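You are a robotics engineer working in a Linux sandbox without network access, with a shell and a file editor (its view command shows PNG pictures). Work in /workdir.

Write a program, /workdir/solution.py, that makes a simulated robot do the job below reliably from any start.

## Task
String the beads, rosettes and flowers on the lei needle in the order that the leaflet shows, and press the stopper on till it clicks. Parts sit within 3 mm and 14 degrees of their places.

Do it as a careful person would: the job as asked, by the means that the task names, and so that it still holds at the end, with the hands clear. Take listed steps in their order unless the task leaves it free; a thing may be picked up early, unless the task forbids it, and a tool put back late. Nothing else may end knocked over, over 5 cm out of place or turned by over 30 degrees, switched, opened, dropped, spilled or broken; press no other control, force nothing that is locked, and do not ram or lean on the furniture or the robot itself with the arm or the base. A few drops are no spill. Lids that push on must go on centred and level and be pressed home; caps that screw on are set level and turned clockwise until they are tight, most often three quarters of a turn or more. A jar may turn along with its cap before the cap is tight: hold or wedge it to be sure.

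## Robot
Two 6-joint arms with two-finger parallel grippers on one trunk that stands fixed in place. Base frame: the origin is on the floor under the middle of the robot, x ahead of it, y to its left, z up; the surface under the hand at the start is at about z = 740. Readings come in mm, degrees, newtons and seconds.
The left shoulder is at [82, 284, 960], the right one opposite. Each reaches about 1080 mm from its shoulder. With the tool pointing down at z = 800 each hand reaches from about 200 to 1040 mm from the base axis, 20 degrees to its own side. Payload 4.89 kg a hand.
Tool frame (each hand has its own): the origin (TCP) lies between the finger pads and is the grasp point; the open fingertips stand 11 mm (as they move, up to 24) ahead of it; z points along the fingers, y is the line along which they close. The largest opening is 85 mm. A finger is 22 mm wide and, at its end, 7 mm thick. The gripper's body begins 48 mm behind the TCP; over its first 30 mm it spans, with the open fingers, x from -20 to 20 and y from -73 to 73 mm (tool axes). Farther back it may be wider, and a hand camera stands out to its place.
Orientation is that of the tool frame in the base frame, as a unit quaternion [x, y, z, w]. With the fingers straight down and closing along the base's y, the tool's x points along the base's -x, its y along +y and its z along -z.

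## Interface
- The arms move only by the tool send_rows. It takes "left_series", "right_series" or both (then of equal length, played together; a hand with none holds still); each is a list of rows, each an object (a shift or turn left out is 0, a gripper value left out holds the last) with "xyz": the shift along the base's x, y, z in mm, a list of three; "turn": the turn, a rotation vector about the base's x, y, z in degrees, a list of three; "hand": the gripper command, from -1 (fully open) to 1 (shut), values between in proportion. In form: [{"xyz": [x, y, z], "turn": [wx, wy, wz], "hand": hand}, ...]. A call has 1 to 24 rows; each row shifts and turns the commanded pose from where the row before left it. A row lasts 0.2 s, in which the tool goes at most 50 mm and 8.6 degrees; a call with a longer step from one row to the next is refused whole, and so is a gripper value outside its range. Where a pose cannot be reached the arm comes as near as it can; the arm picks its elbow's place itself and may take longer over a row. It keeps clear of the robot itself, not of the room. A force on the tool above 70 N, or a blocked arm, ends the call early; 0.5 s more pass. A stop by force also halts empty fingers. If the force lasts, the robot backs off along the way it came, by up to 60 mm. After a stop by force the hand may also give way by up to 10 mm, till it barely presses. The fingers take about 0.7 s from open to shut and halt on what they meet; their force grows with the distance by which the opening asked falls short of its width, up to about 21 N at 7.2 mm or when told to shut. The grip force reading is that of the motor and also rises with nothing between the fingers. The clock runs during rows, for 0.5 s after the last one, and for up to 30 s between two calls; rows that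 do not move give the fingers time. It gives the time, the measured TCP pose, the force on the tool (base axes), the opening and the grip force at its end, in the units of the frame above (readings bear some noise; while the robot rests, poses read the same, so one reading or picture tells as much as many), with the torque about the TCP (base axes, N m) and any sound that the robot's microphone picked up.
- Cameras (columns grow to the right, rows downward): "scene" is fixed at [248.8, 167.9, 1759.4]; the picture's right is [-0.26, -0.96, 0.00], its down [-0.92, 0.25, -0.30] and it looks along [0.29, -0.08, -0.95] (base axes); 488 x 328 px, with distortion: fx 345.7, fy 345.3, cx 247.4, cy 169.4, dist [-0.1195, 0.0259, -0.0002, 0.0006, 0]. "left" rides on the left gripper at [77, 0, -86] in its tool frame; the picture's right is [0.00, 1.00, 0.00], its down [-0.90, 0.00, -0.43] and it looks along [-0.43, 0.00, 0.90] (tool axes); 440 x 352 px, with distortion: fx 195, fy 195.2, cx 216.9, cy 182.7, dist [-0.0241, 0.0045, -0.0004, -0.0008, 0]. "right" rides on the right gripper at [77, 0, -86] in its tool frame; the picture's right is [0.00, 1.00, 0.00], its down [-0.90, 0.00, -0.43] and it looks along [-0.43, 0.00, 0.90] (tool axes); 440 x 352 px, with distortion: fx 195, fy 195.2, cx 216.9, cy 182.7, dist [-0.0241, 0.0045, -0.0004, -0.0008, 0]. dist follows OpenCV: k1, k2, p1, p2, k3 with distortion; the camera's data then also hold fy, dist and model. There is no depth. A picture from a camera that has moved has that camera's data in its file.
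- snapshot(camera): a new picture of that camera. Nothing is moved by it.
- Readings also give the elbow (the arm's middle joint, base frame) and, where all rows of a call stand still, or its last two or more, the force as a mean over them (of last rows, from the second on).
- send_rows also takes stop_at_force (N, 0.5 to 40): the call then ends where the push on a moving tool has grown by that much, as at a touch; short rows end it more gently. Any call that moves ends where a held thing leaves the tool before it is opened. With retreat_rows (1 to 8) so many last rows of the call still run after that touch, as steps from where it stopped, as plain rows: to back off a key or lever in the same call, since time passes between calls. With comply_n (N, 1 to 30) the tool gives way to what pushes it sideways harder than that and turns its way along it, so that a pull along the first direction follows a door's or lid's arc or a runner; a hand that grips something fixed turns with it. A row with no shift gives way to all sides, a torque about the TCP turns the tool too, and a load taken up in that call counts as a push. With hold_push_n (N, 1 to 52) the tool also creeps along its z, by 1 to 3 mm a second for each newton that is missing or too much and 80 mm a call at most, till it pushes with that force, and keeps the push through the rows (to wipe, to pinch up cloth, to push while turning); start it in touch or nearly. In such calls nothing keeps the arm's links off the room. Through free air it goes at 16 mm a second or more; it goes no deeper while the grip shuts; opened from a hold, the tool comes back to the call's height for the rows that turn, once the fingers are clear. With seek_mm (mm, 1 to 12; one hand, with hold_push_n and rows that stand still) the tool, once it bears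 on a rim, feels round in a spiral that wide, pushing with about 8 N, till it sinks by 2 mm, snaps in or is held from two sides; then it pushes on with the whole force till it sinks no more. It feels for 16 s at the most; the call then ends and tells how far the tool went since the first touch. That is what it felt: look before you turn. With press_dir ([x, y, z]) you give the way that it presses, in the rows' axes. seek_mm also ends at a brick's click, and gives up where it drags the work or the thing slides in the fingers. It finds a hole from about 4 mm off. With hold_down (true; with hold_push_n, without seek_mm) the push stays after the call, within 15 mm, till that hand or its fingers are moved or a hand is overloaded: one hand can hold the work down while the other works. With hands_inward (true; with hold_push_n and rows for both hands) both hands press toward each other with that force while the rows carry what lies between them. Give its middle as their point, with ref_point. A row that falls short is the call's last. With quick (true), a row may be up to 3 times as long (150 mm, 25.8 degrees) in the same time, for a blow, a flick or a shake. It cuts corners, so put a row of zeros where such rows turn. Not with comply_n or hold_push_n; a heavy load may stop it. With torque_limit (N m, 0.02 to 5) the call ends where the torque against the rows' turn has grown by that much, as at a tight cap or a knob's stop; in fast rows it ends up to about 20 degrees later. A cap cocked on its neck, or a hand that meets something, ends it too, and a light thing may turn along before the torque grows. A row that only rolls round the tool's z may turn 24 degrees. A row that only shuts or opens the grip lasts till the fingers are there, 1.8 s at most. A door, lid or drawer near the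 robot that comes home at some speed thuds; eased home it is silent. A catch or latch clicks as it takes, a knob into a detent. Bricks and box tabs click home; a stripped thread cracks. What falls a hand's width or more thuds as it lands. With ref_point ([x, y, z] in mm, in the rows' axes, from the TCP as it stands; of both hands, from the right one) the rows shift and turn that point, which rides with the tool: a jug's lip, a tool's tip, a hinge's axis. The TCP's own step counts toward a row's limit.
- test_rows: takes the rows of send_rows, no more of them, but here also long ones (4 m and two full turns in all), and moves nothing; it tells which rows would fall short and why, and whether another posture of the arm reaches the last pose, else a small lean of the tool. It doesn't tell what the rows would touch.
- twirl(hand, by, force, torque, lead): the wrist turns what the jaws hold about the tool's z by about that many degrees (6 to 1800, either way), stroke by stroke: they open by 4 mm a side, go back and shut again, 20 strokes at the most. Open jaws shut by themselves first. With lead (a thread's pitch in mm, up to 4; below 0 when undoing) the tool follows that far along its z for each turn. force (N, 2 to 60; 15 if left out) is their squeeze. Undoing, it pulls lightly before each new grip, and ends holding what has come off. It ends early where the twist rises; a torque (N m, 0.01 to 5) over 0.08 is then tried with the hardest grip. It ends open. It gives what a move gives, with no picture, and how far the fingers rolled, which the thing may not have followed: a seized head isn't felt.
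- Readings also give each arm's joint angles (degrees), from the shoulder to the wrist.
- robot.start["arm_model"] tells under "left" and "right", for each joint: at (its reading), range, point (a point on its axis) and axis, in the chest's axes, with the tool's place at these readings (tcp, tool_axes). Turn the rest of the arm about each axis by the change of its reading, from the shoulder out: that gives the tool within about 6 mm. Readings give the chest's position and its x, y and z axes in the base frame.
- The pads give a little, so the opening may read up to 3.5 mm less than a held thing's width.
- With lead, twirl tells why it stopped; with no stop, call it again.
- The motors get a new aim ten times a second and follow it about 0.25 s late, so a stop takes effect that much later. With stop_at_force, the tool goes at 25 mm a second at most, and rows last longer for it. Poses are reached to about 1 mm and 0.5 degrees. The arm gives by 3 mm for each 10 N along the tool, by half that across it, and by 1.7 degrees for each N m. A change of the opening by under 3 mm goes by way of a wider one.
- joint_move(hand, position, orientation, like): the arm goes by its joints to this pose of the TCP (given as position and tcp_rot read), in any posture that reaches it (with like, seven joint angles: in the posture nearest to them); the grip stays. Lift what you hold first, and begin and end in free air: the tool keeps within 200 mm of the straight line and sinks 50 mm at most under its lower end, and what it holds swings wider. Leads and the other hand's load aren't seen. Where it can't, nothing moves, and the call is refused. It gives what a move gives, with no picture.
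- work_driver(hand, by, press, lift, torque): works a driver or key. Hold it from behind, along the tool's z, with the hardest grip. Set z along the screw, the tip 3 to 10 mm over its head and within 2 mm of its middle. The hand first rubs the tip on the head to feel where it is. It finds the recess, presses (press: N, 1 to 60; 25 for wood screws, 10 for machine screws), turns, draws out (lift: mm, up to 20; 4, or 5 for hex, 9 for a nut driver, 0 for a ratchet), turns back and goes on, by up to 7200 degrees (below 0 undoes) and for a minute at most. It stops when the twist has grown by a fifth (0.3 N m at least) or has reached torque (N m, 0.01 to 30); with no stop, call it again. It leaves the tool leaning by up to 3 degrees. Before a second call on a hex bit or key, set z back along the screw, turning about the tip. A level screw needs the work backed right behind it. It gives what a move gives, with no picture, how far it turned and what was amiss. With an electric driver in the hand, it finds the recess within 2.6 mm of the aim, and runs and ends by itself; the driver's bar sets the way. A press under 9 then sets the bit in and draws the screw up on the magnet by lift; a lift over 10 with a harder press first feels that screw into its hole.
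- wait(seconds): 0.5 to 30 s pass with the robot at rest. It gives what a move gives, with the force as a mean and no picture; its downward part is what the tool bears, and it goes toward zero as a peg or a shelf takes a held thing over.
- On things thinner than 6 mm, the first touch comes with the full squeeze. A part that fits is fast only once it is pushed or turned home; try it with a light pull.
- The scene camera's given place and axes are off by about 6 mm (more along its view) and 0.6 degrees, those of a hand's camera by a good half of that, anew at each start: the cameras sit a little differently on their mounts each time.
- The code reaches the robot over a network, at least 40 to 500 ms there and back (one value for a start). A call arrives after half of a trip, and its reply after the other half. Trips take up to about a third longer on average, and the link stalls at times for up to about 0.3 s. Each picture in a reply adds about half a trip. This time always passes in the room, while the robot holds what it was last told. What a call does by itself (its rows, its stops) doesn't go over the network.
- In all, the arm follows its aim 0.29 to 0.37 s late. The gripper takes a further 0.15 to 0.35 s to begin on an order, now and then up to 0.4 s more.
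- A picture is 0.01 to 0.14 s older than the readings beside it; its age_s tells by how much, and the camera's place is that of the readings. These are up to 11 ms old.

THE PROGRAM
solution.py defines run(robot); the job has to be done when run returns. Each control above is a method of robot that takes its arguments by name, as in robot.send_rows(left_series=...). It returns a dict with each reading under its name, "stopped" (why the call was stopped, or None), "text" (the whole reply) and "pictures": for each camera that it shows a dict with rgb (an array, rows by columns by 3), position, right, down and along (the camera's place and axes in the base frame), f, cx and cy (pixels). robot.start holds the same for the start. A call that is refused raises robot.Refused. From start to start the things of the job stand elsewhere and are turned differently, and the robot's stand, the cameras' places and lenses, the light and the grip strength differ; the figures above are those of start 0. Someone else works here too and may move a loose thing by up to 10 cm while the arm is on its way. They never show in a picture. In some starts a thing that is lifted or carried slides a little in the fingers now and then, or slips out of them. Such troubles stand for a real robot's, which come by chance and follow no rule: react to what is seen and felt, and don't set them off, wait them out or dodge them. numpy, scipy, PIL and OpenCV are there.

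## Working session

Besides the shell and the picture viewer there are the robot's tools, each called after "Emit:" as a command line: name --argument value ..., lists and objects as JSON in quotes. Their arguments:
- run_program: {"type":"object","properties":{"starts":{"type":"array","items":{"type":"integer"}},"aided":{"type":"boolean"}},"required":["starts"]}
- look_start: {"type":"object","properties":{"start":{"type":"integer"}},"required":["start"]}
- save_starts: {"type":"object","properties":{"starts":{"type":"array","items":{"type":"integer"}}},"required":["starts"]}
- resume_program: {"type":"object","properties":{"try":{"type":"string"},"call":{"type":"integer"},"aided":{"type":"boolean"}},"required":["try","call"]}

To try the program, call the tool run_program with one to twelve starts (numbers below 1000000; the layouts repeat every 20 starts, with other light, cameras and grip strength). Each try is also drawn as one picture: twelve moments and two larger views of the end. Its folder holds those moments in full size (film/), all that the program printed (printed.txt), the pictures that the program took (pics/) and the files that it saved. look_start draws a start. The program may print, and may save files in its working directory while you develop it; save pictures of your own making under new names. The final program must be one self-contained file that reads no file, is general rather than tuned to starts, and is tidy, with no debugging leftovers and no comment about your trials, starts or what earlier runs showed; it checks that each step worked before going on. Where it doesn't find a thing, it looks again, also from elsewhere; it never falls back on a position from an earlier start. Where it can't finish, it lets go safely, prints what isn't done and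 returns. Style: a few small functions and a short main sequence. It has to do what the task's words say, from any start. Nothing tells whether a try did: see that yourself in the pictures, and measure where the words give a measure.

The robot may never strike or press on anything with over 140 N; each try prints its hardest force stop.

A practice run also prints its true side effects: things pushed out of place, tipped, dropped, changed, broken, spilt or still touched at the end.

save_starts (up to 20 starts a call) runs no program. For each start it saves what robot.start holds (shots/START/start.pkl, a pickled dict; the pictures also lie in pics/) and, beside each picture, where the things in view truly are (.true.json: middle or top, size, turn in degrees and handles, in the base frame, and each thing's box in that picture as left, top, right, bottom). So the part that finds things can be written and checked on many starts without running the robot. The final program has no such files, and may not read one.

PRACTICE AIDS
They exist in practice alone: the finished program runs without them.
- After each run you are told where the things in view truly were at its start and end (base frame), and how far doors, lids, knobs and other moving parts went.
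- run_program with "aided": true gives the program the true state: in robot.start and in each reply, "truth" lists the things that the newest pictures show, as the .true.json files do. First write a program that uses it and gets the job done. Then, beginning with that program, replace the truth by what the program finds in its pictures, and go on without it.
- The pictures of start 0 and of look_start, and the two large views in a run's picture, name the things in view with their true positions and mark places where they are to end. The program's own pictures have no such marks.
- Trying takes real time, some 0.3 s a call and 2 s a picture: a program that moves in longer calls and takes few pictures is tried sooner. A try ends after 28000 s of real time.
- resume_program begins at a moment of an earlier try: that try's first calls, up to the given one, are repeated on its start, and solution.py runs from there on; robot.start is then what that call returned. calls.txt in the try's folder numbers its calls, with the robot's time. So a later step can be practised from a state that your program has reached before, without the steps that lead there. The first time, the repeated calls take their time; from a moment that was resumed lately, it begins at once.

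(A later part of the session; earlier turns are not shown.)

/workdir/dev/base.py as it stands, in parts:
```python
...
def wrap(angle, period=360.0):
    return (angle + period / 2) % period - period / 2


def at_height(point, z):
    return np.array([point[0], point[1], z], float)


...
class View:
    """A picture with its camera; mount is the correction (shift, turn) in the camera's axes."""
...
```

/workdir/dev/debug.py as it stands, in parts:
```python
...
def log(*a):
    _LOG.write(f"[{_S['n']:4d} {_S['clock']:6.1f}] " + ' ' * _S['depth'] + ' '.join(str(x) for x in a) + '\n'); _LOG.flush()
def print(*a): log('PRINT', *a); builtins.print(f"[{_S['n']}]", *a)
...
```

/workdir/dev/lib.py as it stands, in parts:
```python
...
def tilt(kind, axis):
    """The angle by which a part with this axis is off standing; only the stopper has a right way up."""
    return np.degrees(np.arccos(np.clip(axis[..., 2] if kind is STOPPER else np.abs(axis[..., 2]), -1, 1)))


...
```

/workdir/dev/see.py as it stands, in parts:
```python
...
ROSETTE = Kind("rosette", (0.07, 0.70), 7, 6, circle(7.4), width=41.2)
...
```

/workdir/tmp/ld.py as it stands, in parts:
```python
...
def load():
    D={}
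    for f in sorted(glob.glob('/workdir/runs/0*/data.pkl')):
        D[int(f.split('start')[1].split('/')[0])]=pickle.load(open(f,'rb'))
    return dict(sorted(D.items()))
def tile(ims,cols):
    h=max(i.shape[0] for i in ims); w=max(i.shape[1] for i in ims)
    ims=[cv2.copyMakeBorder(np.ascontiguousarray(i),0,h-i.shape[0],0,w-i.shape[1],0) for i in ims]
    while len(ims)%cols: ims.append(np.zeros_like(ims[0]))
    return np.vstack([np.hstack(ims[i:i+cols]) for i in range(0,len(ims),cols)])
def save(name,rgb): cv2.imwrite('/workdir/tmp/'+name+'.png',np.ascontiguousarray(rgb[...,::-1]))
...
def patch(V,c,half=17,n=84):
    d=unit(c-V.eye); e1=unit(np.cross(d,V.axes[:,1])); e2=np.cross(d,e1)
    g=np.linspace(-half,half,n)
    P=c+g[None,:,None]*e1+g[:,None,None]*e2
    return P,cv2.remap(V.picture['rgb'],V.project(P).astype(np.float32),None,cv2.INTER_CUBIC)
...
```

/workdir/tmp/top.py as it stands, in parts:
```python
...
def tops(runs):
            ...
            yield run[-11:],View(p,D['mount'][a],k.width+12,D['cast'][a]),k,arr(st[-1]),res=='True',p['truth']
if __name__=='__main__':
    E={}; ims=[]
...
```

Emit:
run_program --starts '[35,37,38,30,26,33]' --aided true

```text
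start 35: the program ran to its end; ended at 1971 s after 1155 calls; force stops 1, the hardest at 70 N; side effects: none; picture: runs/018_start35/film.png
truly, at the start (base frame, mm): glass bead middle [673.0, 334.0, 747.0], turned 60.0 degrees; ribbon rosette middle [770.0, 148.0, 762.0], turned -73.0 degrees; lei flower middle [670.0, -310.0, 761.0], turned -56.0 degrees; pearl bead middle [614.0, 11.0, 750.0], turned -176.0 degrees; ribbon rosette middle [770.0, 240.0, 762.0], turned -22.0 degrees; lei flower middle [770.0, -225.0, 761.0], turned -5.0 degrees; glass bead middle [598.0, 147.0, 757.0], turned 28.0 degrees; ribbon rosette middle [670.0, 148.0, 762.0], turned 29.0 degrees; lei flower middle [670.0, -225.0, 761.0], turned 46.0 degrees; pearl bead middle [636.0, -167.0, 757.0], turned -61.0 degrees; ribbon rosette middle [670.0, 241.0, 762.0], turned 80.0 degrees; lei flower middle [770.0, -310.0, 761.0], turned 97.0 degrees; glass bead middle [567.0, -50.0, 747.0], turned 25.0 degrees; needle stopper middle [567.0, -117.0, 750.0], turned 147.0 degrees; strand petal board middle [720.0, -243.0, 751.0], turned -90.0 degrees; lei needle stand middle [710.0, -40.0, 820.0], turned -90.0 degrees
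truly, at the end (base frame, mm): glass bead middle [709.0, -39.0, 825.0], turned -71.0 degrees; ribbon rosette middle [709.0, -39.0, 835.0], turned 0.0 degrees; lei flower middle [709.0, -39.0, 791.0], turned -2.0 degrees; pearl bead middle [709.0, -39.0, 801.0], turned -168.0 degrees; ribbon rosette middle [709.0, -39.0, 810.0], turned -48.0 degrees; lei flower middle [710.0, -39.0, 816.0], turned -54.0 degrees; glass bead middle [710.0, -38.0, 875.0], turned 49.0 degrees; ribbon rosette middle [709.0, -39.0, 860.0], turned -135.0 degrees; lei flower middle [710.0, -39.0, 841.0], turned -179.0 degrees; ribbon rosette middle [709.0, -39.0, 786.0], turned 91.0 degrees; lei flower middle [709.0, -39.0, 865.0], turned 135.0 degrees; glass bead middle [709.0, -39.0, 776.0], turned 17.0 degrees; needle stopper middle [710.0, -39.0, 895.0], turned 153.0 degrees; strand petal board middle [719.0, -243.0, 751.0], turned -90.0 degrees; strand rosette board middle [720.0, 164.0, 751.0], turned -90.0 degrees; lei needle stand middle [710.0, -39.0, 820.0], turned -90.0 degrees
[53] Trying again: the glass bead has slipped out of the fingers.
[144] Trying again: the rosette has slipped out of the fingers.
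[217] Trying again: the purple flower has slipped out of the fingers.
[299] Trying again: the fingers met something beside the pearl bead.
[331] Trying again: the fingers met something beside the pearl bead.
[399] Trying again: the rosette has slipped out of the fingers.
[499] Trying again: the blue flower has slipped out of the fingers.
[597] Trying again: the glass bead has slipped out of the fingers.
[667] Trying again: the rosette has slipped out of the fingers.
[733] Trying again: the pink flower has slipped out of the fingers.
[859] Trying again: the rosette has slipped out of the fingers.
[900] Trying again: the rosette has slipped out of the fingers.
[998] Trying again: the purple flower has slipped out of the fingers.
[1069] Trying again: the glass bead has slipped out of the fingers.

start 37: the program ran to its end; ended at 1847 s after 1100 calls; force stops 0; side effects: none; picture: runs/018_start37/film.png
truly, at the start (base frame, mm): glass bead middle [422.0, 244.0, 747.0], turned 119.0 degrees; ribbon rosette middle [620.0, 198.0, 762.0], turned -73.0 degrees; lei flower middle [520.0, -261.0, 761.0], turned -56.0 degrees; pearl bead middle [690.0, -303.0, 757.0], turned -85.0 degrees; ribbon rosette middle [620.0, 290.0, 762.0], turned -22.0 degrees; lei flower middle [620.0, -176.0, 761.0], turned -5.0 degrees; glass bead middle [565.0, 372.0, 747.0], turned 88.0 degrees; ribbon rosette middle [520.0, 199.0, 762.0], turned 29.0 degrees; lei flower middle [520.0, -176.0, 761.0], turned 46.0 degrees; pearl bead middle [659.0, -31.0, 750.0], turned -86.0 degrees; ribbon rosette middle [520.0, 291.0, 762.0], turned 80.0 degrees; lei flower middle [620.0, -261.0, 761.0], turned 97.0 degrees; glass bead middle [664.0, 27.0, 750.0], turned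 -1.0 degrees; needle stopper middle [670.0, -214.0, 760.0], turned 58.0 degrees; strand petal board middle [570.0, -193.0, 751.0], turned -90.0 degrees; strand leaflet middle [849.0, -91.0, 873.0], turned -94.0 degrees
truly, at the end (base frame, mm): ribbon rosette middle [558.0, 12.0, 786.0], turned 106.0 degrees; lei flower middle [558.0, 11.0, 791.0], turned -90.0 degrees; pearl bead middle [558.0, 12.0, 850.0], turned -73.0 degrees; ribbon rosette middle [557.0, 12.0, 835.0], turned 1.0 degrees; lei flower middle [558.0, 12.0, 816.0], turned 45.0 degrees; ribbon rosette middle [558.0, 12.0, 811.0], turned -45.0 degrees; lei flower middle [558.0, 12.0, 841.0], turned 0.0 degrees; ribbon rosette middle [331.0, 27.0, 761.0], turned 0.0 degrees; lei flower middle [620.0, -260.0, 761.0], turned 97.0 degrees; glass bead middle [664.0, 27.0, 750.0], turned -1.0 degrees; needle stopper middle [670.0, -214.0, 760.0], turned 58.0 degrees; strand rosette board middle [570.0, 213.0, 751.0], turned -90.0 degrees; strand petal board middle [570.0, -193.0, 751.0], turned -90.0 degrees
[81] Trying again: the rosette has slipped out of the fingers.
[148] Trying again: the purple flower has slipped out of the fingers.
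[256] Trying again: the rosette has slipped out of the fingers.
[352] Trying again: the blue flower has slipped out of the fingers.
[479] Trying again: the rosette has slipped out of the fingers.
[509] Trying again: the fingers met something beside the rosette.
[547] Trying again: the fingers met something beside the rosette.
[604] Trying again: the rosette has moved.
[634] Trying again: the rosette has moved.
[665] Trying again: the rosette has moved.
[696] Trying again: the rosette is not where it was.
[791] Trying again: the pink flower has slipped out of the fingers.
[881] Trying again: the rosette has moved.
[915] Trying again: the rosette has moved.
[951] Trying again: the rosette has moved.
[981] Trying again: the rosette has moved.
[1010] Trying again: the rosette has moved.
[1040] Trying again: the rosette has moved.
[1070] Trying again: the rosette has moved.
[1099] Not done: the rosette has moved; 10 of 14 parts are on the needle.

start 38: the program ran to its end; ended at 1416 s after 831 calls; force stops 0; side effects: none; picture: runs/018_start38/film.png
truly, at the start (base frame, mm): glass bead middle [647.0, 27.0, 748.0], turned -68.0 degrees; ribbon rosette middle [770.0, 149.0, 762.0], turned -73.0 degrees; lei flower middle [670.0, -311.0, 761.0], turned -56.0 degrees; pearl bead middle [839.0, -328.0, 757.0], turned -127.0 degrees; ribbon rosette middle [770.0, 241.0, 762.0], turned -22.0 degrees; lei flower middle [770.0, -226.0, 761.0], turned -5.0 degrees; glass bead middle [837.0, 112.0, 757.0], turned -173.0 degrees; ribbon rosette middle [670.0, 149.0, 762.0], turned 29.0 degrees; lei flower middle [670.0, -226.0, 761.0], turned 46.0 degrees; pearl bead middle [567.0, -226.0, 747.0], turned 133.0 degrees; ribbon rosette middle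 [670.0, 241.0, 762.0], turned 80.0 degrees; lei flower middle [770.0, -311.0, 761.0], turned 97.0 degrees; glass bead middle [786.0, -55.0, 750.0], turned 36.0 degrees; needle stopper middle [601.0, -320.0, 760.0], turned 162.0 degrees; strand petal board middle [720.0, -243.0, 751.0], turned -90.0 degrees; strand rosette board middle [720.0, 163.0, 751.0], turned -90.0 degrees
truly, at the end (base frame, mm): glass bead middle [714.0, 25.0, 749.0], turned -51.0 degrees; ribbon rosette middle [710.0, -40.0, 835.0], turned 0.0 degrees; lei flower middle [710.0, -40.0, 791.0], turned 1.0 degrees; pearl bead middle [710.0, -40.0, 801.0], turned -109.0 degrees; ribbon rosette middle [710.0, -40.0, 811.0], turned -51.0 degrees; lei flower middle [710.0, -40.0, 816.0], turned 39.0 degrees; glass bead middle [711.0, -40.0, 825.0], turned -171.0 degrees; ribbon rosette middle [710.0, -40.0, 786.0], turned -89.0 degrees; lei flower middle [674.0, -226.0, 763.0], turned 52.0 degrees; pearl bead middle [567.0, -226.0, 747.0], turned 133.0 degrees; ribbon rosette middle [588.0, -9.0, 745.0], turned 62.0 degrees; lei flower middle [770.0, -310.0, 761.0], turned 97.0 degrees; glass bead middle [710.0, -40.0, 776.0], turned 46.0 degrees; needle stopper middle [601.0, -320.0, 760.0], turned 162.0 degrees; strand petal board middle [720.0, -243.0, 751.0], turned -90.0 degrees; strand rosette board middle [720.0, 163.0, 751.0], turned -90.0 degrees
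[109] Trying again: the rosette has slipped out of the fingers.
[175] Trying again: the purple flower has slipped out of the fingers.
[296] Trying again: the rosette has slipped out of the fingers.
[387] Trying again: the blue flower has slipped out of the fingers.
[416] Trying again: the blue flower has moved.
[484] Trying again: the glass bead has slipped out of the fingers.
[549] Trying again: the rosette has slipped out of the fingers.
[613] Trying again: the pink flower is not where it was.
[644] Trying again: the pink flower is not where it was.
[675] Trying again: the pink flower is not where it was.
[706] Trying again: the pink flower is not where it was.
[737] Trying again: the pink flower is not where it was.
[768] Trying again: the pink flower is not where it was.
[799] Trying again: the pink flower is not where it was.
[830] Not done: the pink flower is not where it was; 8 of 14 parts are on the needle.

start 30: the program ran to its end; ended at 1626 s after 916 calls; force stops 0; side effects: none; picture: runs/018_start30/film.png
truly, at the start (base frame, mm): glass bead middle [469.0, 135.0, 747.0], turned 92.0 degrees; ribbon rosette middle [670.0, 148.0, 762.0], turned -73.0 degrees; lei flower middle [570.0, -310.0, 761.0], turned -56.0 degrees; pearl bead middle [636.0, -116.0, 757.0], turned 121.0 degrees; ribbon rosette middle [670.0, 240.0, 762.0], turned -22.0 degrees; lei flower middle [670.0, -225.0, 761.0], turned -5.0 degrees; glass bead middle [653.0, 309.0, 747.0], turned -71.0 degrees; ribbon rosette middle [570.0, 149.0, 762.0], turned 29.0 degrees; lei flower middle [570.0, -225.0, 761.0], turned 46.0 degrees; pearl bead middle [482.0, -4.0, 747.0], turned 44.0 degrees; ribbon rosette middle [570.0, 241.0, 762.0], turned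 80.0 degrees; lei flower middle [670.0, -310.0, 761.0], turned 97.0 degrees; glass bead middle [518.0, 308.0, 747.0], turned 54.0 degrees; needle stopper middle [477.0, -345.0, 750.0], turned -144.0 degrees; lei needle stand middle [610.0, -40.0, 820.0], turned -90.0 degrees; strand cutting mat middle [620.0, -40.0, 741.0], turned -90.0 degrees
truly, at the end (base frame, mm): glass bead middle [469.0, 135.0, 747.0], turned 92.0 degrees; ribbon rosette middle [610.0, -42.0, 811.0], turned -46.0 degrees; lei flower middle [610.0, -41.0, 791.0], turned 1.0 degrees; pearl bead middle [610.0, -41.0, 801.0], turned 116.0 degrees; ribbon rosette middle [640.0, 17.0, 764.0], turned 84.0 degrees; lei flower middle [610.0, -41.0, 816.0], turned -44.0 degrees; glass bead middle [610.0, -41.0, 776.0], turned 26.0 degrees; ribbon rosette middle [610.0, -41.0, 786.0], turned 95.0 degrees; lei flower middle [570.0, -225.0, 761.0], turned 46.0 degrees; pearl bead middle [473.0, 13.0, 747.0], turned 127.0 degrees; ribbon rosette middle [362.0, -216.0, 761.0], turned -16.0 degrees; lei flower middle [670.0, -310.0, 761.0], turned 97.0 degrees; glass bead middle [610.0, -41.0, 826.0], turned 148.0 degrees; needle stopper middle [477.0, -345.0, 750.0], turned -144.0 degrees; strand petal board middle [620.0, -243.0, 751.0], turned -90.0 degrees; strand rosette board middle [619.0, 167.0, 751.0], turned -90.0 degrees
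[106] Trying again: the rosette has slipped out of the fingers.
[161] Trying again: the rosette has moved.
[195] Trying again: the rosette has slipped out of the fingers.
[293] Trying again: the purple flower has slipped out of the fingers.
[359] Trying again: the pearl bead has slipped out of the fingers.
[479] Trying again: the rosette has slipped out of the fingers.
[547] Trying again: the blue flower has slipped out of the fingers.
[576] Trying again: the blue flower has moved.
[665] Trying again: the rosette has moved.
[704] Trying again: the rosette has slipped out of the fingers.
[739] Trying again: the rosette has slipped out of the fingers.
[774] Trying again: the rosette has slipped out of the fingers.
[815] Trying again: the rosette has slipped out of the fingers.
[852] Trying again: the rosette has moved.
[884] Trying again: the rosette has moved.
[914] Not done: the rosette has moved; 7 of 14 parts are on the needle.

start 26: the program ran to its end; ended at 2294 s after 1303 calls; force stops 1, the hardest at 70 N; side effects: none; picture: runs/018_start26/film.png
truly, at the start (base frame, mm): glass bead middle [562.0, 47.0, 747.0], turned 34.0 degrees; ribbon rosette middle [770.0, 148.0, 762.0], turned -73.0 degrees; lei flower middle [670.0, -310.0, 761.0], turned -56.0 degrees; pearl bead middle [816.0, -162.0, 757.0], turned 126.0 degrees; ribbon rosette middle [770.0, 240.0, 762.0], turned -22.0 degrees; lei flower middle [770.0, -225.0, 761.0], turned -5.0 degrees; glass bead middle [804.0, 64.0, 757.0], turned -171.0 degrees; ribbon rosette middle [670.0, 148.0, 762.0], turned 29.0 degrees; lei flower middle [670.0, -225.0, 761.0], turned 46.0 degrees; pearl bead middle [562.0, -159.0, 747.0], turned 54.0 degrees; ribbon rosette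 middle [670.0, 240.0, 762.0], turned 80.0 degrees; lei flower middle [770.0, -310.0, 761.0], turned 97.0 degrees; glass bead middle [587.0, -45.0, 747.0], turned -76.0 degrees; needle stopper middle [829.0, -78.0, 753.0], turned 166.0 degrees; strand petal board middle [720.0, -243.0, 751.0], turned -90.0 degrees; strand rosette board middle [720.0, 163.0, 751.0], turned -90.0 degrees
truly, at the end (base frame, mm): glass bead middle [711.0, -39.0, 776.0], turned -113.0 degrees; ribbon rosette middle [711.0, -39.0, 811.0], turned -44.0 degrees; lei flower middle [711.0, -39.0, 791.0], turned 4.0 degrees; pearl bead middle [711.0, -39.0, 801.0], turned -14.0 degrees; ribbon rosette middle [711.0, -38.0, 860.0], turned 45.0 degrees; lei flower middle [711.0, -39.0, 816.0], turned 46.0 degrees; ribbon rosette middle [711.0, -38.0, 835.0], turned 4.0 degrees; lei flower middle [711.0, -39.0, 841.0], turned -179.0 degrees; pearl bead middle [711.0, -38.0, 850.0], turned 75.0 degrees; ribbon rosette middle [711.0, -39.0, 786.0], turned -84.0 degrees; lei flower middle [711.0, -39.0, 865.0], turned 134.0 degrees; glass bead middle [711.0, -38.0, 825.0], turned -117.0 degrees; strand petal board middle [721.0, -242.0, 751.0], turned -90.0 degrees; strand rosette board middle [720.0, 163.0, 751.0], turned -90.0 degrees; lei needle stand middle [711.0, -39.0, 820.0], turned -90.0 degrees
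[51] Trying again: the glass bead has slipped out of the fingers.
[147] Trying again: the rosette has slipped out of the fingers.
[243] Trying again: the purple flower has slipped out of the fingers.
[313] Trying again: the pearl bead has slipped out of the fingers.
[415] Trying again: the rosette has slipped out of the fingers.
[482] Trying again: the blue flower has slipped out of the fingers.
[574] Trying again: the glass bead has slipped out of the fingers.
[701] Trying again: the rosette has slipped out of the fingers.
[778] Trying again: the pink flower has slipped out of the fingers.
[874] Trying again: the pearl bead has slipped out of the fingers.
[945] Trying again: the rosette has slipped out of the fingers.
[1033] Trying again: the purple flower has slipped out of the fingers.
[1094] Trying again: the purple flower has slipped out of the fingers.
[1128] Trying again: the purple flower has slipped out of the fingers.
[1200] Trying again: the glass bead has slipped out of the fingers.

start 33: the program ran to its end; ended at 2331 s after 1179 calls; force stops 1, the hardest at 70 N; side effects: none; picture: runs/018_start33/film.png
truly, at the start (base frame, mm): glass bead middle [868.0, 43.0, 757.0], turned 178.0 degrees; ribbon rosette middle [820.0, 148.0, 762.0], turned -73.0 degrees; lei flower middle [720.0, -311.0, 761.0], turned -56.0 degrees; pearl bead middle [883.0, -41.0, 750.0], turned 121.0 degrees; ribbon rosette middle [820.0, 240.0, 762.0], turned -22.0 degrees; lei flower middle [820.0, -226.0, 761.0], turned -5.0 degrees; glass bead middle [871.0, 317.0, 747.0], turned -71.0 degrees; ribbon rosette middle [720.0, 148.0, 762.0], turned 29.0 degrees; lei flower middle [720.0, -226.0, 761.0], turned 46.0 degrees; pearl bead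 middle [688.0, -405.0, 747.0], turned 33.0 degrees; ribbon rosette middle [720.0, 240.0, 762.0], turned 80.0 degrees; lei flower middle [820.0, -311.0, 761.0], turned 97.0 degrees; glass bead middle [624.0, 238.0, 747.0], turned -123.0 degrees; needle stopper middle [652.0, -313.0, 760.0], turned 70.0 degrees; strand rosette board middle [770.0, 163.0, 751.0], turned -90.0 degrees; strand petal board middle [770.0, -243.0, 751.0], turned -90.0 degrees
truly, at the end (base frame, mm): glass bead middle [756.0, -42.0, 825.0], turned 167.0 degrees; ribbon rosette middle [756.0, -42.0, 810.0], turned -46.0 degrees; lei flower middle [756.0, -43.0, 865.0], turned -43.0 degrees; pearl bead middle [756.0, -42.0, 801.0], turned 89.0 degrees; ribbon rosette middle [756.0, -42.0, 835.0], turned -13.0 degrees; lei flower middle [756.0, -42.0, 816.0], turned 44.0 degrees; glass bead middle [756.0, -42.0, 875.0], turned 72.0 degrees; ribbon rosette middle [756.0, -43.0, 786.0], turned -82.0 degrees; lei flower middle [756.0, -42.0, 841.0], turned -88.0 degrees; pearl bead middle [756.0, -43.0, 850.0], turned 35.0 degrees; ribbon rosette middle [756.0, -43.0, 860.0], turned 47.0 degrees; lei flower middle [756.0, -43.0, 791.0], turned 86.0 degrees; glass bead middle [756.0, -43.0, 776.0], turned -119.0 degrees; needle stopper middle [756.0, -42.0, 895.0], turned 74.0 degrees; strand petal board middle [770.0, -243.0, 751.0], turned -90.0 degrees; strand rosette board middle [769.0, 163.0, 751.0], turned -90.0 degrees
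[55] Trying again: the glass bead has slipped out of the fingers.
[128] Trying again: the rosette has slipped out of the fingers.
[220] Trying again: the purple flower has slipped out of the fingers.
[289] Trying again: the pearl bead has slipped out of the fingers.
[386] Trying again: the rosette has slipped out of the fingers.
[454] Trying again: the blue flower has slipped out of the fingers.
[549] Trying again: the glass bead has slipped out of the fingers.
[618] Trying again: the rosette has slipped out of the fingers.
[707] Trying again: the pink flower has slipped out of the fingers.
[814] Trying again: no rosette is in sight.
[834] Trying again: no rosette is in sight.
[869] Trying again: the rosette has slipped out of the fingers.
[934] Trying again: the rosette has slipped out of the fingers.
[953] Trying again: no rosette is in sight.
[1024] Trying again: the purple flower has slipped out of the fingers.
[1097] Trying again: the glass bead has slipped out of the fingers.
```

```bash
cd /workdir; for s in 35 26 33; do echo == $s; grep -B9 -A1 "STOP" runs/018_start$s/log.txt | grep -B9 -A1 "STOP.*\(above\|70\|blocked\|overl\|exceed\)" | cut -c1-190; done; grep -ho "STOP.*" runs/018*/log.txt | sed 's/row [0-9]*//' | sort | uniq -c
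```

```text
== 35
== 26
== 33
     21 STOP stopped in  (left hand): the force on the tool changed
      9 STOP stopped in  (left hand): the force on the tool changed 
      2 STOP stopped in  (left hand): the force on the tool passed i
      1 STOP stopped in  (left hand): the held thing left the tool; 
     13 STOP stopped in  (right hand): the force on the tool change
      3 STOP stopped in  (right hand): the force on the tool changed
      1 STOP stopped in  (right hand): the force on the tool passed 
      1 STOP stopped in  (right hand): the held thing left the tool;
```

```bash
cd /workdir && for s in 37 30; do echo == $s; grep -v "   >" runs/018_start$s/log.txt | grep "INJECT\|=inspect.*rosette\|choose_grip\|=held <ros\|set_down\|PRINT\|fit pics\[[0-9]*\] <rosette" | sed 's/pics\[[0-9, ]*\]//' | awk '{n=$2+0; if ($1!="[") n=substr($1,2)+0} n>'$([ $s = 37 ] && echo 470 || echo 625)' && n<'$([ $s = 37 ] && echo 920 || echo 890) | cut -c1-185; done
```

```text
== 37
[ 471  832.0]   fit  <rosette [520.92 290.4  762.55] ax[0. 0. 1.] yaw78 s[0.89]> d [-0.11 -0.58  0.  ] TRUE err[ 0.92 -0.6   0.55] yaw80.0 tilt0
[ 475  839.4]  =held <rosette [-0.2   0.   16.85] ax[ 0. -0. -1.] yaw-180 s0.0>
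[ 477  844.5]    INJECT drop rosette [585.8  56.8 937.6]
[ 479  847.5] PRINT Trying again: the rosette has slipped out of the fingers.
[ 504  887.6]  =inspect  <rosette [610.2  228.58 753.2 ] ax[0. 0. 1.] yaw-14 s[0.97 0.96 1.01]> TRUE err[ 1.2  -0.42  0.2 ] yaw-15.0 tilt0 gain 0.026
[ 504  887.6]   =choose_grip [[610.2  228.58 773.59 -14.32   0.  ],41.2]
[ 508  893.4]   fit  <rosette [610.13 228.93 753.2 ] ax[0. 0. 1.] yaw-14 s[0.92]> d [-0.07  0.34  0.  ] TRUE err[ 1.13 -0.07  0.2 ] yaw-15.0 tilt0
[ 509  895.7] PRINT Trying again: the fingers met something beside the rosette.
[ 541  946.6]  =inspect  <rosette [610.48 228.64 752.78] ax[-0.24  0.1   0.97] yaw-12 s[1.   0.91 1.04 0.88 0.69 1.05]> TRUE err[ 1.48 -0.36 -0.22] yaw-15.0 tilt0 gain 0.094
[ 541  946.6]   =choose_grip [[610.48 228.64 773.16 -12.2    0.  ],41.2]
[ 546  955.1]   fit  <rosette [610.09 228.88 752.78] ax[-0.24  0.1   0.97] yaw-12 s[1.]> d [-0.4   0.24  0.  ] TRUE err[ 1.09 -0.12 -0.22] yaw-15.0 tilt0
[ 547  957.3] PRINT Trying again: the fingers met something beside the rosette.
[ 579 1013.8]  =inspect  <rosette [575.05  93.74 772.23] ax[0.39 0.02 0.92] yaw-12 s[0.32 0.34 0.59 0.29 0.46 0.62]> TRUE err[0.05 1.74 1.23] yaw12.0 tilt90 gain 0.054
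[ 579 1013.8]   =choose_grip [[580.56  95.22 784.45  15.   -25.  ],56.03200000000001]
[ 584 1024.2]   fit  <rosette [576.14  94.88 772.23] ax[0.39 0.02 0.92] yaw-12 s[0.32]> d [1.09 1.14 0.  ] TRUE err[1.14 2.88 1.23] yaw12.0 tilt90
[ 588 1032.1]  =held <rosette [-0.51  0.   14.29] ax[ 0.04 -0.08 -1.  ] yaw-155 s0.0>
[ 588 1032.1]  set_down  left
[ 600 1050.9]  =inspect  <rosette [304.92  27.74 754.87] ax[0. 0. 1.] yaw-163 s[0.38 0.58 0.59]> TRUE err[-26.08   0.74  -6.13] yaw0.0 tilt90 gain 0.029
[ 600 1050.9]   =choose_grip [[304.92  27.74 772.25  16.98   0.  ],41.2]
[ 604 1056.5]   fit  <rosette [312.36  25.29 754.87] ax[0. 0. 1.] yaw-163 s[0.58]> d [ 7.43 -2.46  0.  ] TRUE err[-18.64  -1.71  -6.13] yaw0.0 tilt90
[ 604 1056.5] PRINT Trying again: the rosette has moved.
[ 630 1097.1]  =inspect  <rosette [333.17  27.64 764.95] ax[0. 0. 1.] yaw-2 s[0.32 0.71 0.66]> TRUE err[2.17 0.64 3.95] yaw0.0 tilt90 gain 0.019
[ 630 1097.1]   =choose_grip [[333.17  27.64 782.33  -2.08   0.  ],41.2]
[ 634 1102.8]   fit  <rosette [330.07  31.85 764.95] ax[0. 0. 1.] yaw-2 s[0.28]> d [-3.1   4.21  0.  ] TRUE err[-0.93  4.85  3.95] yaw0.0 tilt90
[ 634 1102.8] PRINT Trying again: the rosette has moved.
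[ 659 1143.0]  =inspect  <rosette [333.46  27.41 764.31] ax[0. 0. 1.] yaw-1 s[0.23 0.67 0.69]> TRUE err[2.46 0.41 3.31] yaw0.0 tilt90 gain 0.023
[ 659 1143.0]   =choose_grip [[333.46  27.41 781.69  -0.96   0.  ],41.2]
[ 665 1151.4]   fit  <rosette [330.4   31.85 764.31] ax[0. 0. 1.] yaw-1 s[0.28]> d [-3.07  4.45  0.  ] TRUE err[-0.6   4.85  3.31] yaw0.0 tilt90
[ 665 1151.4] PRINT Trying again: the rosette has moved.
[ 696 1200.0] PRINT Trying again: the rosette is not where it was.
[ 727 1249.0]  =inspect  <rosette [610.66 228.75 752.62] ax[-0.15  0.11  0.98] yaw165 s[0.97 0.9  0.93 0.85 0.64 0.6 ]> TRUE err[ 1.66 -0.25 -0.38] yaw-15.0 tilt0 gain 0.085
[ 727 1249.0]   =choose_grip [[610.66 228.75 770.36 -45.     0.  ],56.03200000000001]
[ 732 1258.0]   fit  <rosette [610.79 228.83 752.62] ax[-0.15  0.11  0.98] yaw165 s[0.93]> d [0.12 0.09 0.  ] TRUE err[ 1.79 -0.17 -0.38] yaw-15.0 tilt0
[ 736 1266.2]  =held <rosette [-0.63  0.   19.28] ax[ 0.18 -0.03 -0.98] yaw-30 s0.0>
[ 736 1266.2]  set_down  left
[ 748 1285.7]  =inspect  <rosette [320.42 147.83 742.83] ax[0. 0. 1.] yaw24 s[1.18 1.18 1.25]> TRUE err[ 1.42 -0.17 -0.17] yaw25.0 tilt0 gain 0.033
[ 748 1285.7]   =choose_grip [[320.42 147.83 763.21  24.46   0.  ],41.2]
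[ 754 1294.0]   fit  <rosette [320.06 147.84 742.83] ax[0. 0. 1.] yaw24 s[1.17]> d [-0.36  0.01  0.  ] TRUE err[ 1.06 -0.16 -0.17] yaw25.0 tilt0
[ 758 1302.4]  =held <rosette [-0.75  0.   20.98] ax[-0. -0. -1.] yaw180 s0.0>
[ 778 1337.1]   =choose_grip [[ 519.68 -174.99  780.56   -0.1     0.  ],32.6]
[ 789 1355.4]    INJECT drop pink flower [564.9 -89.  883.5]
[ 791 1358.3] PRINT Trying again: the pink flower has slipped out of the fingers.
[ 817 1405.2]   =choose_grip [[ 539.91 -141.01  774.48   89.92    0.  ],32.6]
[ 848 1456.9]   =choose_grip [[ 689.8  -302.13  776.35    0.      0.  ],17.2]
[ 877 1505.0]  =inspect  <rosette [334.08  27.37 763.52] ax[0. 0. 1.] yaw-180 s[0.14 0.73 0.76]> TRUE err[3.08 0.37 2.52] yaw0.0 tilt90 gain 0.012
[ 877 1505.0]   =choose_grip [[334.08  27.37 780.9    0.16   0.  ],41.2]
[ 881 1510.8]   fit  <rosette [331.61  22.65 763.52] ax[0. 0. 1.] yaw-180 s[0.26]> d [-2.47 -4.71  0.  ] TRUE err[ 0.61 -4.35  2.52] yaw0.0 tilt90
[ 881 1510.8] PRINT Trying again: the rosette has moved.
[ 912 1557.2]  =inspect  <rosette [330.17  26.98 753.71] ax[0.34 0.01 0.94] yaw-1 s[0.29 0.64 0.65 0.24 0.3  0.28]> TRUE err[-0.83 -0.02 -7.29] yaw0.0 tilt90 gain 0.044
[ 912 1557.2]   =choose_grip [[333.1   26.92 770.33  -1.28 -10.  ],41.2]
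[ 915 1563.9]   fit  <rosette [326.58  26.68 753.71] ax[0.34 0.01 0.94] yaw-1 s[0.37]> d [-3.59 -0.3   0.  ] TRUE err[-4.42 -0.32 -7.29] yaw0.0 tilt90
[ 915 1563.9] PRINT Trying again: the rosette has moved.
== 30
[ 634 1128.1]   =choose_grip [[518.07 307.26 765.81 -90.     0.  ],17.2]
[ 662 1177.5]  =inspect  <rosette [ 387.21 -223.01  753.72] ax[0. 0. 1.] yaw-16 s[0.44 0.45 0.52]> TRUE err[25.21 -7.01 -7.28] yaw-16.0 tilt90 gain 0.021
[ 662 1177.5]   =choose_grip [[ 387.21 -223.01  771.1   -16.05    0.  ],41.2]
[ 665 1182.3]   fit  <rosette [ 391.06 -222.88  753.72] ax[0. 0. 1.] yaw-16 s[0.31]> d [3.85 0.13 0.  ] TRUE err[29.06 -6.88 -7.28] yaw-16.0 tilt90
[ 665 1182.3] PRINT Trying again: the rosette has moved.
[ 692 1226.2]  =inspect  <rosette [657.04  96.42 753.75] ax[0. 0. 1.] yaw-24 s[0.95 1.07 1.02]> TRUE err[ 0.04 -0.58  0.75] yaw-25.0 tilt0 gain 0.013
[ 692 1226.2]   =choose_grip [[657.04  96.42 774.13 -24.25   0.  ],41.2]
[ 696 1232.8]   fit  <rosette [656.95  96.72 753.75] ax[0. 0. 1.] yaw-24 s[0.91]> d [-0.08  0.31  0.  ] TRUE err[-0.05 -0.28  0.75] yaw-25.0 tilt0
[ 700 1241.0]  =held <rosette [ 0.53  0.   19.86] ax[ 0. -0. -1.] yaw180 s0.0>
[ 702 1245.4]    INJECT drop rosette [635.2   5.7 939.2]
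[ 704 1248.4] PRINT Trying again: the rosette has slipped out of the fingers.
[ 730 1290.4]  =inspect  <rosette [639.73  24.3  750.57] ax[0. 0. 1.] yaw-147 s[1.11 1.1  0.58]> TRUE err[-0.27 -0.7  -0.43] yaw-1.0 tilt14 gain 0.015
[ 730 1290.4]   =choose_grip [[639.73  24.3  770.95  32.88   0.  ],41.2]
[ 734 1300.4]   fit  <rosette [640.6   24.59 750.57] ax[0. 0. 1.] yaw-147 s[1.]> d [0.87 0.28 0.  ] TRUE err[ 0.6  -0.41 -0.43] yaw-1.0 tilt14
[ 739 1310.1] PRINT Trying again: the rosette has slipped out of the fingers.
[ 765 1355.4]  =inspect  <rosette [642.74  19.24 757.42] ax[0. 0. 1.] yaw-140 s[0.17 0.8  0.65]> TRUE err[ 3.74 -3.76 -4.58] yaw30.0 tilt90 gain 0.052
[ 765 1355.4]   =choose_grip [[642.74  19.24 772.16 -90.     0.  ],56.03200000000001]
[ 770 1367.2]   fit  <rosette [642.7   18.85 757.42] ax[0. 0. 1.] yaw-140 s[0.74]> d [-0.04 -0.39  0.  ] TRUE err[ 3.7  -4.15 -4.58] yaw30.0 tilt90
[ 774 1375.4] PRINT Trying again: the rosette has slipped out of the fingers.
[ 807 1433.5]  =inspect  <rosette [643.71  37.96 759.72] ax[-0.07  0.32  0.95] yaw77 s[-0.03  0.45  0.45  0.66  0.76  0.39]> TRUE err[ 0.71 18.96 -2.28] yaw90.0 tilt90 gain 0.036
[ 807 1433.5]   =choose_grip [[644.1   40.94 774.45 -97.5    0.  ],56.03200000000001]
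[ 811 1442.9]   fit  <rosette [644.03  38.42 759.72] ax[-0.07  0.32  0.95] yaw77 s[0.53]> d [0.31 0.46 0.  ] TRUE err[ 1.03 19.42 -2.28] yaw90.0 tilt90
[ 815 1451.2] PRINT Trying again: the rosette has slipped out of the fingers.
[ 848 1507.6]  =inspect  <rosette [640.26  15.97 763.15] ax[-0.73  0.13  0.67] yaw82 s[0.41 0.63 0.44 0.93 0.82 0.57]> TRUE err[ 0.26 -1.03 -0.85] yaw84.0 tilt90 gain 0.113
[ 848 1507.6]   =choose_grip [[645.91  16.71 775.37   7.5  -25.  ],56.03200000000001]
[ 852 1515.4]   fit  <rosette [640.93  11.18 763.15] ax[-0.73  0.13  0.67] yaw82 s[0.7]> d [ 0.67 -4.79  0.  ] TRUE err[ 0.93 -5.82 -0.85] yaw84.0 tilt90
[ 852 1515.4] PRINT Trying again: the rosette has moved.
[ 878 1557.7]  =inspect  <rosette [ 386.54 -222.91  753.62] ax[0. 0. 1.] yaw-12 s[0.41 0.41 0.59]> TRUE err[24.54 -6.91 -7.38] yaw-16.0 tilt90 gain 0.025
[ 878 1557.7]   =choose_grip [[ 386.54 -222.91  771.    -12.14    0.  ],41.2]
[ 884 1566.2]   fit  <rosette [ 391.55 -222.61  753.62] ax[0. 0. 1.] yaw-12 s[0.33]> d [5.01 0.3  0.  ] TRUE err[29.55 -6.61 -7.38] yaw-16.0 tilt90
[ 884 1566.2] PRINT Trying again: the rosette has moved.
```

```bash
cd /workdir && for s in 35 26 33; do echo == $s; grep -B9 -A2 "STOP.*passed" runs/018_start$s/log.txt | sed 's/pics\[[0-9, ]*\]//' | cut -c1-175; done; echo == 38; grep -A14 "INJECT drop rosette" runs/018_start38/log.txt | tail -15 | head -3 | cut -c1-200; grep "inspect .*pink" runs/018_start38/log.txt | cut -c1-150 | head -4;  python - <<'E'
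import pickle
P=pickle.load(open('runs/018_start38/pics.pkl','rb'))['pics']; seen=set()
for p in P:
    for t in p['truth']:
        k=(*t['centre'],t['tilt'])
        if 'flower' in t['name'] and t['centre'][2]<770 and t['centre'][0]<690 and t['centre'][1]>-260 and k not in seen: seen.add(k); print(p['id'],p['call'],t['centre'],t['tilt'])
print([(p['id'],p['call']) for p in P if 598<p['call']<615])
E
```

```text
== 35
[ 891 1524.3]  =inspect  <rosette [633.02   5.85 746.08] ax[0. 0. 1.] yaw-64 s[1.17 1.13 0.92 0.63 1.22 1.22]> TRUE err[ 0.02 -0.15  0.08] yaw39.0 tilt0 gain 0.027
[ 891 1524.3]  pick  left <rosette [633.02   5.85 746.08] ax[0. 0. 1.] yaw-64 s[1.17 1.13 0.92 0.63 1.22 1.22]>
[ 891 1524.3]   =choose_grip [[631.69   8.53 766.46 -63.57   0.  ],41.2]
[ 892 1532.7]      > l 24  [636.6  19.  945.6] F [-0.4  1.2  0.3] w 53.1 0.1 
[ 893 1535.1]      > l 8  [633.4  15.6 795.9] F [ 1.   0.  -0.1] w 53.1 0.0 
[ 894 1536.6]      > l 3  [631.4  13.7 778.8] F [-0.3  0.4  1.2] w 53.1 0.1 
[ 895 1537.9]      > l 2  [631.7   8.8 781.1] F [ 1.5 -0.5 -0.8] w 53.1 0.2 
[ 896 1537.9]   fit  <rosette [633.06   5.6  746.08] ax[0. 0. 1.] yaw-64 s[1.14]> d [ 0.04 -0.25  0.  ] TRUE err[ 0.06 -0.4   0.08] yaw39.0 tilt0
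[ 897 1540.3]      > l 6 {'stop_at_force': 4} [631.3  10.1 768.6] F [0.4 0.8 0.2] w 53.1 0.0 
[ 898 1541.7]      > l 2  [631.3   9.7 773.2] F [-3.8 -2.9  0.9] w 4.1 5.5 STOP stopped in row 1 (left hand): the force on the tool passed i
[ 899 1542.9]      > l 4  [631.3  10.  775. ] F [ 0.3 -0.5 -0.5] w 0.2 32.9 STOP stopped in row 3 (left hand): the held thing left the tool; 
[ 900 1544.5]      > l 2  [631.2   9.8 775.4] F [-0.2 -0.1 -1.1] w 30.3 0.1 
== 26
[1085 1919.3]  =inspect  <purple flower [ 442.85 -218.13  743.5 ] ax[0. 0. 1.] yaw-44 s[0.95 0.87 0.86]> TRUE err[-1.15  0.87  1.5 ] yaw-134.0 tilt180 gain 0.003
[1085 1919.3]  pick  right <purple flower [ 442.85 -218.13  743.5 ] ax[0. 0. 1.] yaw-44 s[0.95 0.87 0.86]>
[1085 1919.3]   =choose_grip [[ 442.85 -218.13  764.91    0.64    0.  ],32.6]
[1086 1922.0]      > r 3  [ 443.  -215.9  794.5] F [0.2 0.5 0.6] w 45.3 0.1 
[1087 1923.4]      > r 3  [ 443.3 -217.1  776.7] F [ 0.  -0.3  0.6] w 45.3 0.0 
[1088 1924.7]      > r 2  [ 441.9 -218.5  778.9] F [-0.5 -0.5  0.8] w 45.3 0.0 
[1089 1925.9]      > r 2  [ 442.8 -218.2  779.3] F [-1.2  0.5 -0.2] w 45.3 0.0 
[1090 1925.9]   fit  <purple flower [ 442.66 -217.98  743.5 ] ax[0. 0. 1.] yaw-44 s[0.86]> d [-0.19  0.15  0.  ] TRUE err[-1.34  1.02  1.5 ] yaw-134.0 tilt180
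[1091 1928.4]      > r 6 {'stop_at_force': 4} [ 441.1 -218.7  766.6] F [ 0.6  0.1 -0.4] w 45.3 0.0 
[1092 1930.0]      > r 2  [ 441.1 -218.6  768.8] F [0.3 0.7 0.8] w 0.1 16.7 STOP stopped in row 1 (right hand): the force on the tool passed 
[1093 1931.6]      > r 4  [ 441.5 -219.2  783.4] F [-0.1  0.2  0. ] w 0.1 16.9 
[1094 1933.5]      > r 2  [ 441.6 -219.2  783.4] F [-0.3 -0.3 -0.1] w 29.8 0.0 
== 33
[ 643 1292.6]      > l 5  [861.6 151.2 803.5] F [-0.9  0.3 -1.2] w 84.8 0.1 
[ 644 1292.6]  =inspect  <rosette [786.41  77.71 756.58] ax[0. 0. 1.] yaw158 s[0.93 0.92 0.99]> TRUE err[-1.59 -0.29  0.58] yaw12.0 tilt8 gain 0.015
[ 644 1292.6]  pick  left <rosette [786.41  77.71 756.58] ax[0. 0. 1.] yaw158 s[0.93 0.92 0.99]>
[ 644 1292.6]   =choose_grip [[789.61  76.43 776.16 -21.8  -10.  ],41.2]
[ 645 1296.1]      > l 4  [795.   76.8 807.3] F [0.3 0.2 0.6] w 53.4 0.0 
[ 646 1297.8]      > l 3  [791.7  77.5 789.6] F [ 0.   0.4 -0.1] w 53.4 0.1 
[ 647 1299.2]      > l 2  [792.6  75.2 789.7] F [ 0.  -0.6  0.1] w 53.4 0.1 
[ 648 1299.2]   fit  <rosette [786.37  78.04 756.58] ax[0. 0. 1.] yaw158 s[0.84]> d [-0.04  0.33  0.  ] TRUE err[-1.63  0.04  0.58] yaw12.0 tilt8
[ 649 1302.2]      > l 6 {'stop_at_force': 4} [790.2  75.3 776. ] F [-0.1 -0.5 -0.3] w 53.4 0.1 
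[ 650 1303.7]      > l 2  [790.8  74.6 784.4] F [ 0.5  0.5 -0.3] w 29.4 34.2 STOP stopped in row 1 (left hand): the force on the tool passed i
[ 651 1305.5]      > l 4  [790.7  74.5 798.6] F [-0.3  0.  -0.1] w 29.4 34.7 
[ 652 1307.2]      > l 3  [794.8  74.2 815.9] F [-0.1  0.6  0.7] w 29.4 34.9 
== 38
[ 547  929.1]    INJECT drop rosette [747.5  52.7 897.9]
[ 548  930.1]       > l 1  [747.5  52.7 897.9] F [-0.1  0.   0.1] w 0.3 20.6 
[ 549  931.8]       > l 2  [747.5  52.7 898. ] F [ 0.4 -0.2 -0.7] w 30.0 0.0 
[ 601 1019.0]  inspect  right <pink flower [ 673.31 -226.71  760.05] ax[0. 0. 1.] yaw0 s0.14>
[ 632 1070.4]  inspect  right <pink flower [ 673.31 -226.71  760.05] ax[0. 0. 1.] yaw0 s0.14>
[ 663 1123.9]  inspect  right <pink flower [ 675.31 -226.71  760.05] ax[0. 0. 1.] yaw0 s0.14>
[ 694 1178.5]  inspect  right <pink flower [ 675.31 -224.71  760.05] ax[0. 0. 1.] yaw0 s0.13>
0 2 [670.0, -226.0, 761.0] 0
64 178 [674.0, -226.0, 763.0] 31
82 221 [442.0, -222.0, 742.0] 0
[(208, 600), (209, 603), (210, 605), (211, 607), (212, 609), (213, 611), (214, 613)]
```

```bash
cd /workdir && cat > tmp/picks.py <<'E'
import re,sys,numpy as np
arr=lambda s: np.array(s.split(),float)
M=[];Z={}
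for run in sys.argv[1:]:
    L=open(run+'/log.txt').read()
    for blk in L.split('=inspect ')[1:]:
        m=re.match(r"pics.*? <([a-z ]+) \[(.*?)\] ax\[(.*?)\] yaw(-?\d+) s\[(.*?)\]> TRUE err\[(.*?)\] yaw(\S+) tilt(\d+) gain (\S+)",blk)
        g=re.search(r"=choose_grip \[\[(.*?)\],(.*?)\]",blk); d=re.search(r"\{'stop_at_force': 4\} \[(.*?)\](.*)",blk)
        if not(m and g and d): continue
        name,c,ax,yaw,s,e,ty,tl,gain=m.groups(); c,e,ax=arr(c),arr(e),arr(ax)
        if 'STOP' not in d.group(2): M.append(arr(d.group(1))-arr(g.group(1))[:3])
        if int(tl) in (0,1,179,180): Z.setdefault((name.split()[-1],c[2]-e[2]<759 and 'low'),[]).append(e[2])
        if name.split()[-1] in('rosette','flower') and c[2]-e[2]<759:
            per=180 if name=='rosette' else 90
            print(run[-2:],name[:4],f"z{c[2]-e[2]:.0f} ez{e[2]:+.1f} tilt{tl} fit{np.degrees(np.arccos(abs(ax[2]))):.0f} gain{gain} eyaw{(float(yaw)-float(ty)+per/2)%per-per/2:+.0f}",end=' | ')
M=np.array(M); print('\nmiss mean',M.mean(0).round(2),'sd',M.std(0).round(2),'z pct',np.percentile(M[:,2],[1,10,50,90,99]).round(1),'xy pct',np.percentile(np.hypot(M[:,0],M[:,1]),[50,90,99]).round(1))
for k,z in Z.items(): print(k,len(z),np.mean(z).round(2),np.std(z).round(2),np.min(z),np.max(z))
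E
python tmp/picks.py runs/017* runs/018*
```

```text
25 rose z743 ez-0.1 tilt0 fit0 gain0.01 eyaw-1 | 30 rose z743 ez+1.2 tilt0 fit0 gain0.002 eyaw+0 | 33 rose z743 ez+1.1 tilt0 fit0 gain0.005 eyaw+0 | 26 rose z749 ez+0.9 tilt9 fit0 gain0.033 eyaw+32 | 26 rose z743 ez+0.9 tilt0 fit0 gain0.017 eyaw+2 | 26 blue z756 ez+0.5 tilt9 fit0 gain0.03 eyaw-1 | 26 blue z742 ez+1.6 tilt0 fit0 gain0.001 eyaw+0 | 26 rose z757 ez-0.3 tilt9 fit0 gain0.061 eyaw-2 | 26 rose z757 ez+0.3 tilt9 fit0 gain0.072 eyaw-2 | 26 pink z754 ez+0.5 tilt30 fit28 gain0.299 eyaw+6 | 26 pink z742 ez+1.3 tilt0 fit0 gain0.006 eyaw+0 | 26 rose z753 ez+1.0 tilt0 fit0 gain0.004 eyaw+1 | 26 rose z743 ez+1.0 tilt0 fit0 gain0.006 eyaw+0 | 26 purp z752 ez+1.1 tilt0 fit0 gain0.001 eyaw+0 | 26 purp z753 ez+1.1 tilt154 fit23 gain0.204 eyaw-6 | 26 purp z742 ez+1.5 tilt180 fit0 gain0.003 eyaw+0 | 26 purp z742 ez+1.4 tilt180 fit0 gain0.007 eyaw+1 | 26 purp z742 ez+1.7 tilt180 fit0 gain0.002 eyaw+0 | 30 rose z743 ez+1.3 tilt0 fit0 gain0.002 eyaw+0 | 30 rose z756 ez+0.1 tilt31 fit24 gain0.159 eyaw+1 | 30 rose z743 ez+1.1 tilt0 fit0 gain0.004 eyaw+0 | 30 purp z752 ez+1.1 tilt0 fit0 gain0.004 eyaw+1 | 30 blue z752 ez+1.6 tilt0 fit0 gain0.018 eyaw-1 | 30 rose z753 ez+0.8 tilt0 fit0 gain0.013 eyaw+1 | 30 rose z751 ez-0.4 tilt14 fit0 gain0.015 eyaw+34 | 33 purp z745 ez+2.0 tilt0 fit0 gain0.006 eyaw+1 | 33 rose z743 ez+0.8 tilt0 fit0 gain0.004 eyaw+0 | 33 blue z752 ez+0.9 tilt0 fit0 gain0.002 eyaw-1 | 33 rose z756 ez+0.6 tilt8 fit0 gain0.015 eyaw-34 | 33 rose z743 ez+0.9 tilt0 fit0 gain0.004 eyaw+1 | 33 pink z755 ez+0.8 tilt144 fit33 gain0.268 eyaw-1 | 33 pink z742 ez+1.5 tilt180 fit0 gain0.007 eyaw+0 | 33 rose z746 ez+0.9 tilt0 fit0 gain0.034 eyaw+89 | 33 rose z746 ez+0.9 tilt0 fit0 gain0.033 eyaw-88 | 33 rose z743 ez+1.4 tilt0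 fit0 gain0.004 eyaw-1 | 33 rose z744 ez+1.3 tilt4 fit0 gain0.01 eyaw+1 | 33 purp z752 ez+1.3 tilt180 fit0 gain0.011 eyaw+1 | 35 rose z743 ez+0.8 tilt0 fit0 gain0.004 eyaw-1 | 35 purp z749 ez+0.2 tilt10 fit0 gain0.024 eyaw+0 | 35 purp z742 ez+1.1 tilt0 fit0 gain0.001 eyaw+0 | 35 rose z744 ez+0.4 tilt4 fit0 gain0.049 eyaw-2 | 35 rose z743 ez+0.7 tilt0 fit0 gain0.003 eyaw+1 | 35 blue z752 ez+1.1 tilt0 fit0 gain0.009 eyaw-1 | 35 rose z753 ez+0.2 tilt0 fit0 gain0.034 eyaw+0 | 35 pink z757 ez+0.4 tilt15 fit11 gain0.065 eyaw+1 | 35 pink z742 ez+1.4 tilt0 fit0 gain0.001 eyaw+0 | 35 rose z744 ez+0.7 tilt3 fit0 gain0.024 eyaw-1 | 35 rose z746 ez+0.1 tilt0 fit0 gain0.027 eyaw+77 | 35 rose z746 ez+0.4 tilt0 fit0 gain0.024 eyaw+74 | 35 rose z743 ez+1.0 tilt0 fit0 gain0.005 eyaw-3 | 35 purp z752 ez+1.0 tilt0 fit0 gain0.005 eyaw+0 | 37 purp z752 ez+1.3 tilt0 fit0 gain0.007 eyaw+1 | 37 rose z755 ez-0.0 tilt25 fit16 gain0.068 eyaw-71 | 37 rose z743 ez+0.2 tilt0 fit0 gain0.004 eyaw+0 | 37 blue z742 ez+1.2 tilt0 fit0 gain0.003 eyaw+0 | 37 rose z753 ez+0.2 tilt0 fit0 gain0.026 eyaw+1 | 37 rose z753 ez-0.2 tilt0 fit14 gain0.094 eyaw+3 | 37 rose z753 ez-0.4 tilt0 fit11 gain0.085 eyaw+0 | 37 rose z743 ez-0.2 tilt0 fit0 gain0.033 eyaw-1 | 37 pink z752 ez+1.1 tilt0 fit0 gain0.001 eyaw+0 | 38 rose z743 ez+0.5 tilt0 fit0 gain0.005 eyaw+0 | 38 purp z758 ez+0.5 tilt22 fit20 gain0.168 eyaw+4 | 38 purp z742 ez+1.1 tilt0 fit0 gain0.004 eyaw+1 | 38 rose z753 ez+0.2 tilt0 fit0 gain0.023 eyaw+31 | 38 rose z743 ez+1.0 tilt0 fit0 gain0.007 eyaw+0 | 38 blue z752 ez+0.3 tilt0 fit0 gain0.007 eyaw+0 | 38 rose z753 ez+0.6 tilt0 fit0 gain0.008 eyaw+1 | 
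miss mean [0.01 0.07 0.08] sd [0.7  0.74 0.75] z pct [-1.6 -0.9  0.1  1.   1.8] xy pct [0.8 1.6 2.2]
('bead', 'low') 79 -0.28 0.51 -1.35 1.15
('rosette', np.False_) 54 0.76 0.49 -0.55 1.82
('flower', np.False_) 51 1.1 0.42 -0.34 1.91
('stopper', np.False_) 4 -0.08 0.23 -0.29 0.29
('stopper', 'low') 7 0.09 0.33 -0.38 0.53
('rosette', 'low') 29 0.63 0.48 -0.38 1.41
('flower', 'low') 21 1.26 0.33 0.33 2.0
```

```bash
cd /workdir/tmp && cat > ros.py <<'E'
from top import *
def inspections(runs,word):
    for run in runs:
        D=pickle.load(open(run+'/pics.pkl','rb')); L=open(run+'/log.txt').read()
        for m in re.finditer(r" inspect +(left|right) <([a-z ]+) \[(.*?)\].*\n(?:.*> [lr].*\n)*.*=inspect pics\[(.*?)\] <[a-z ]+ \[(.*?)\] ax\[(.*?)\] yaw(-?\d+) s\[.*?\]> TRUE err\[(.*?)\] yaw(\S+) tilt(\d+)",L):
            a,name,g,ids,c,ax,yaw,e,ty,tl=m.groups()
            if word in name: yield dict(run=run[-11:],kind=name,pics=[D['pics'][int(i)] for i in ids.split(',')],mount=D['mount'][a],cast=D['cast'][a],guess=arr(g),c=arr(c),true=arr(c)-arr(e),yaw=float(ty),tilt=int(tl),fyaw=float(yaw))
if __name__=='__main__':
    R=list(inspections(sorted(glob.glob('../runs/01[78]*')),'rosette')); print(len(R))
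    T=[]
    for run,v,k,st,res,tr in tops(sorted(glob.glob('../runs/01[78]*'))):
        tr=[t for t in tr if 'rosette' in t['name'] and 'board' not in t['name'] and t['centre'][2]>780]
        if k is ROSETTE and res and tr:
            t=max(tr,key=lambda t:t['centre'][2]); T.append(dict(run=run,pic=v.picture,eye=v.eye,axes=v.axes,cast=v.cast,c=at_height(st,t['centre'][2]),yaw=t['yaw']))
    pickle.dump((R,T),open('ros.pkl','wb')); ims=[]
    for r in R:
        if (abs(wrap(r['fyaw']-r['yaw'],180))>10 or r['tilt']>60) and len(ims)<24:
            for p in r['pics'][:2]: ims.append(patch(View(p,r['mount'],85,r['cast']),r['true'],42,170)[1])
    save('a',tile(ims,6))
E
python ros.py
```

```text
117
```

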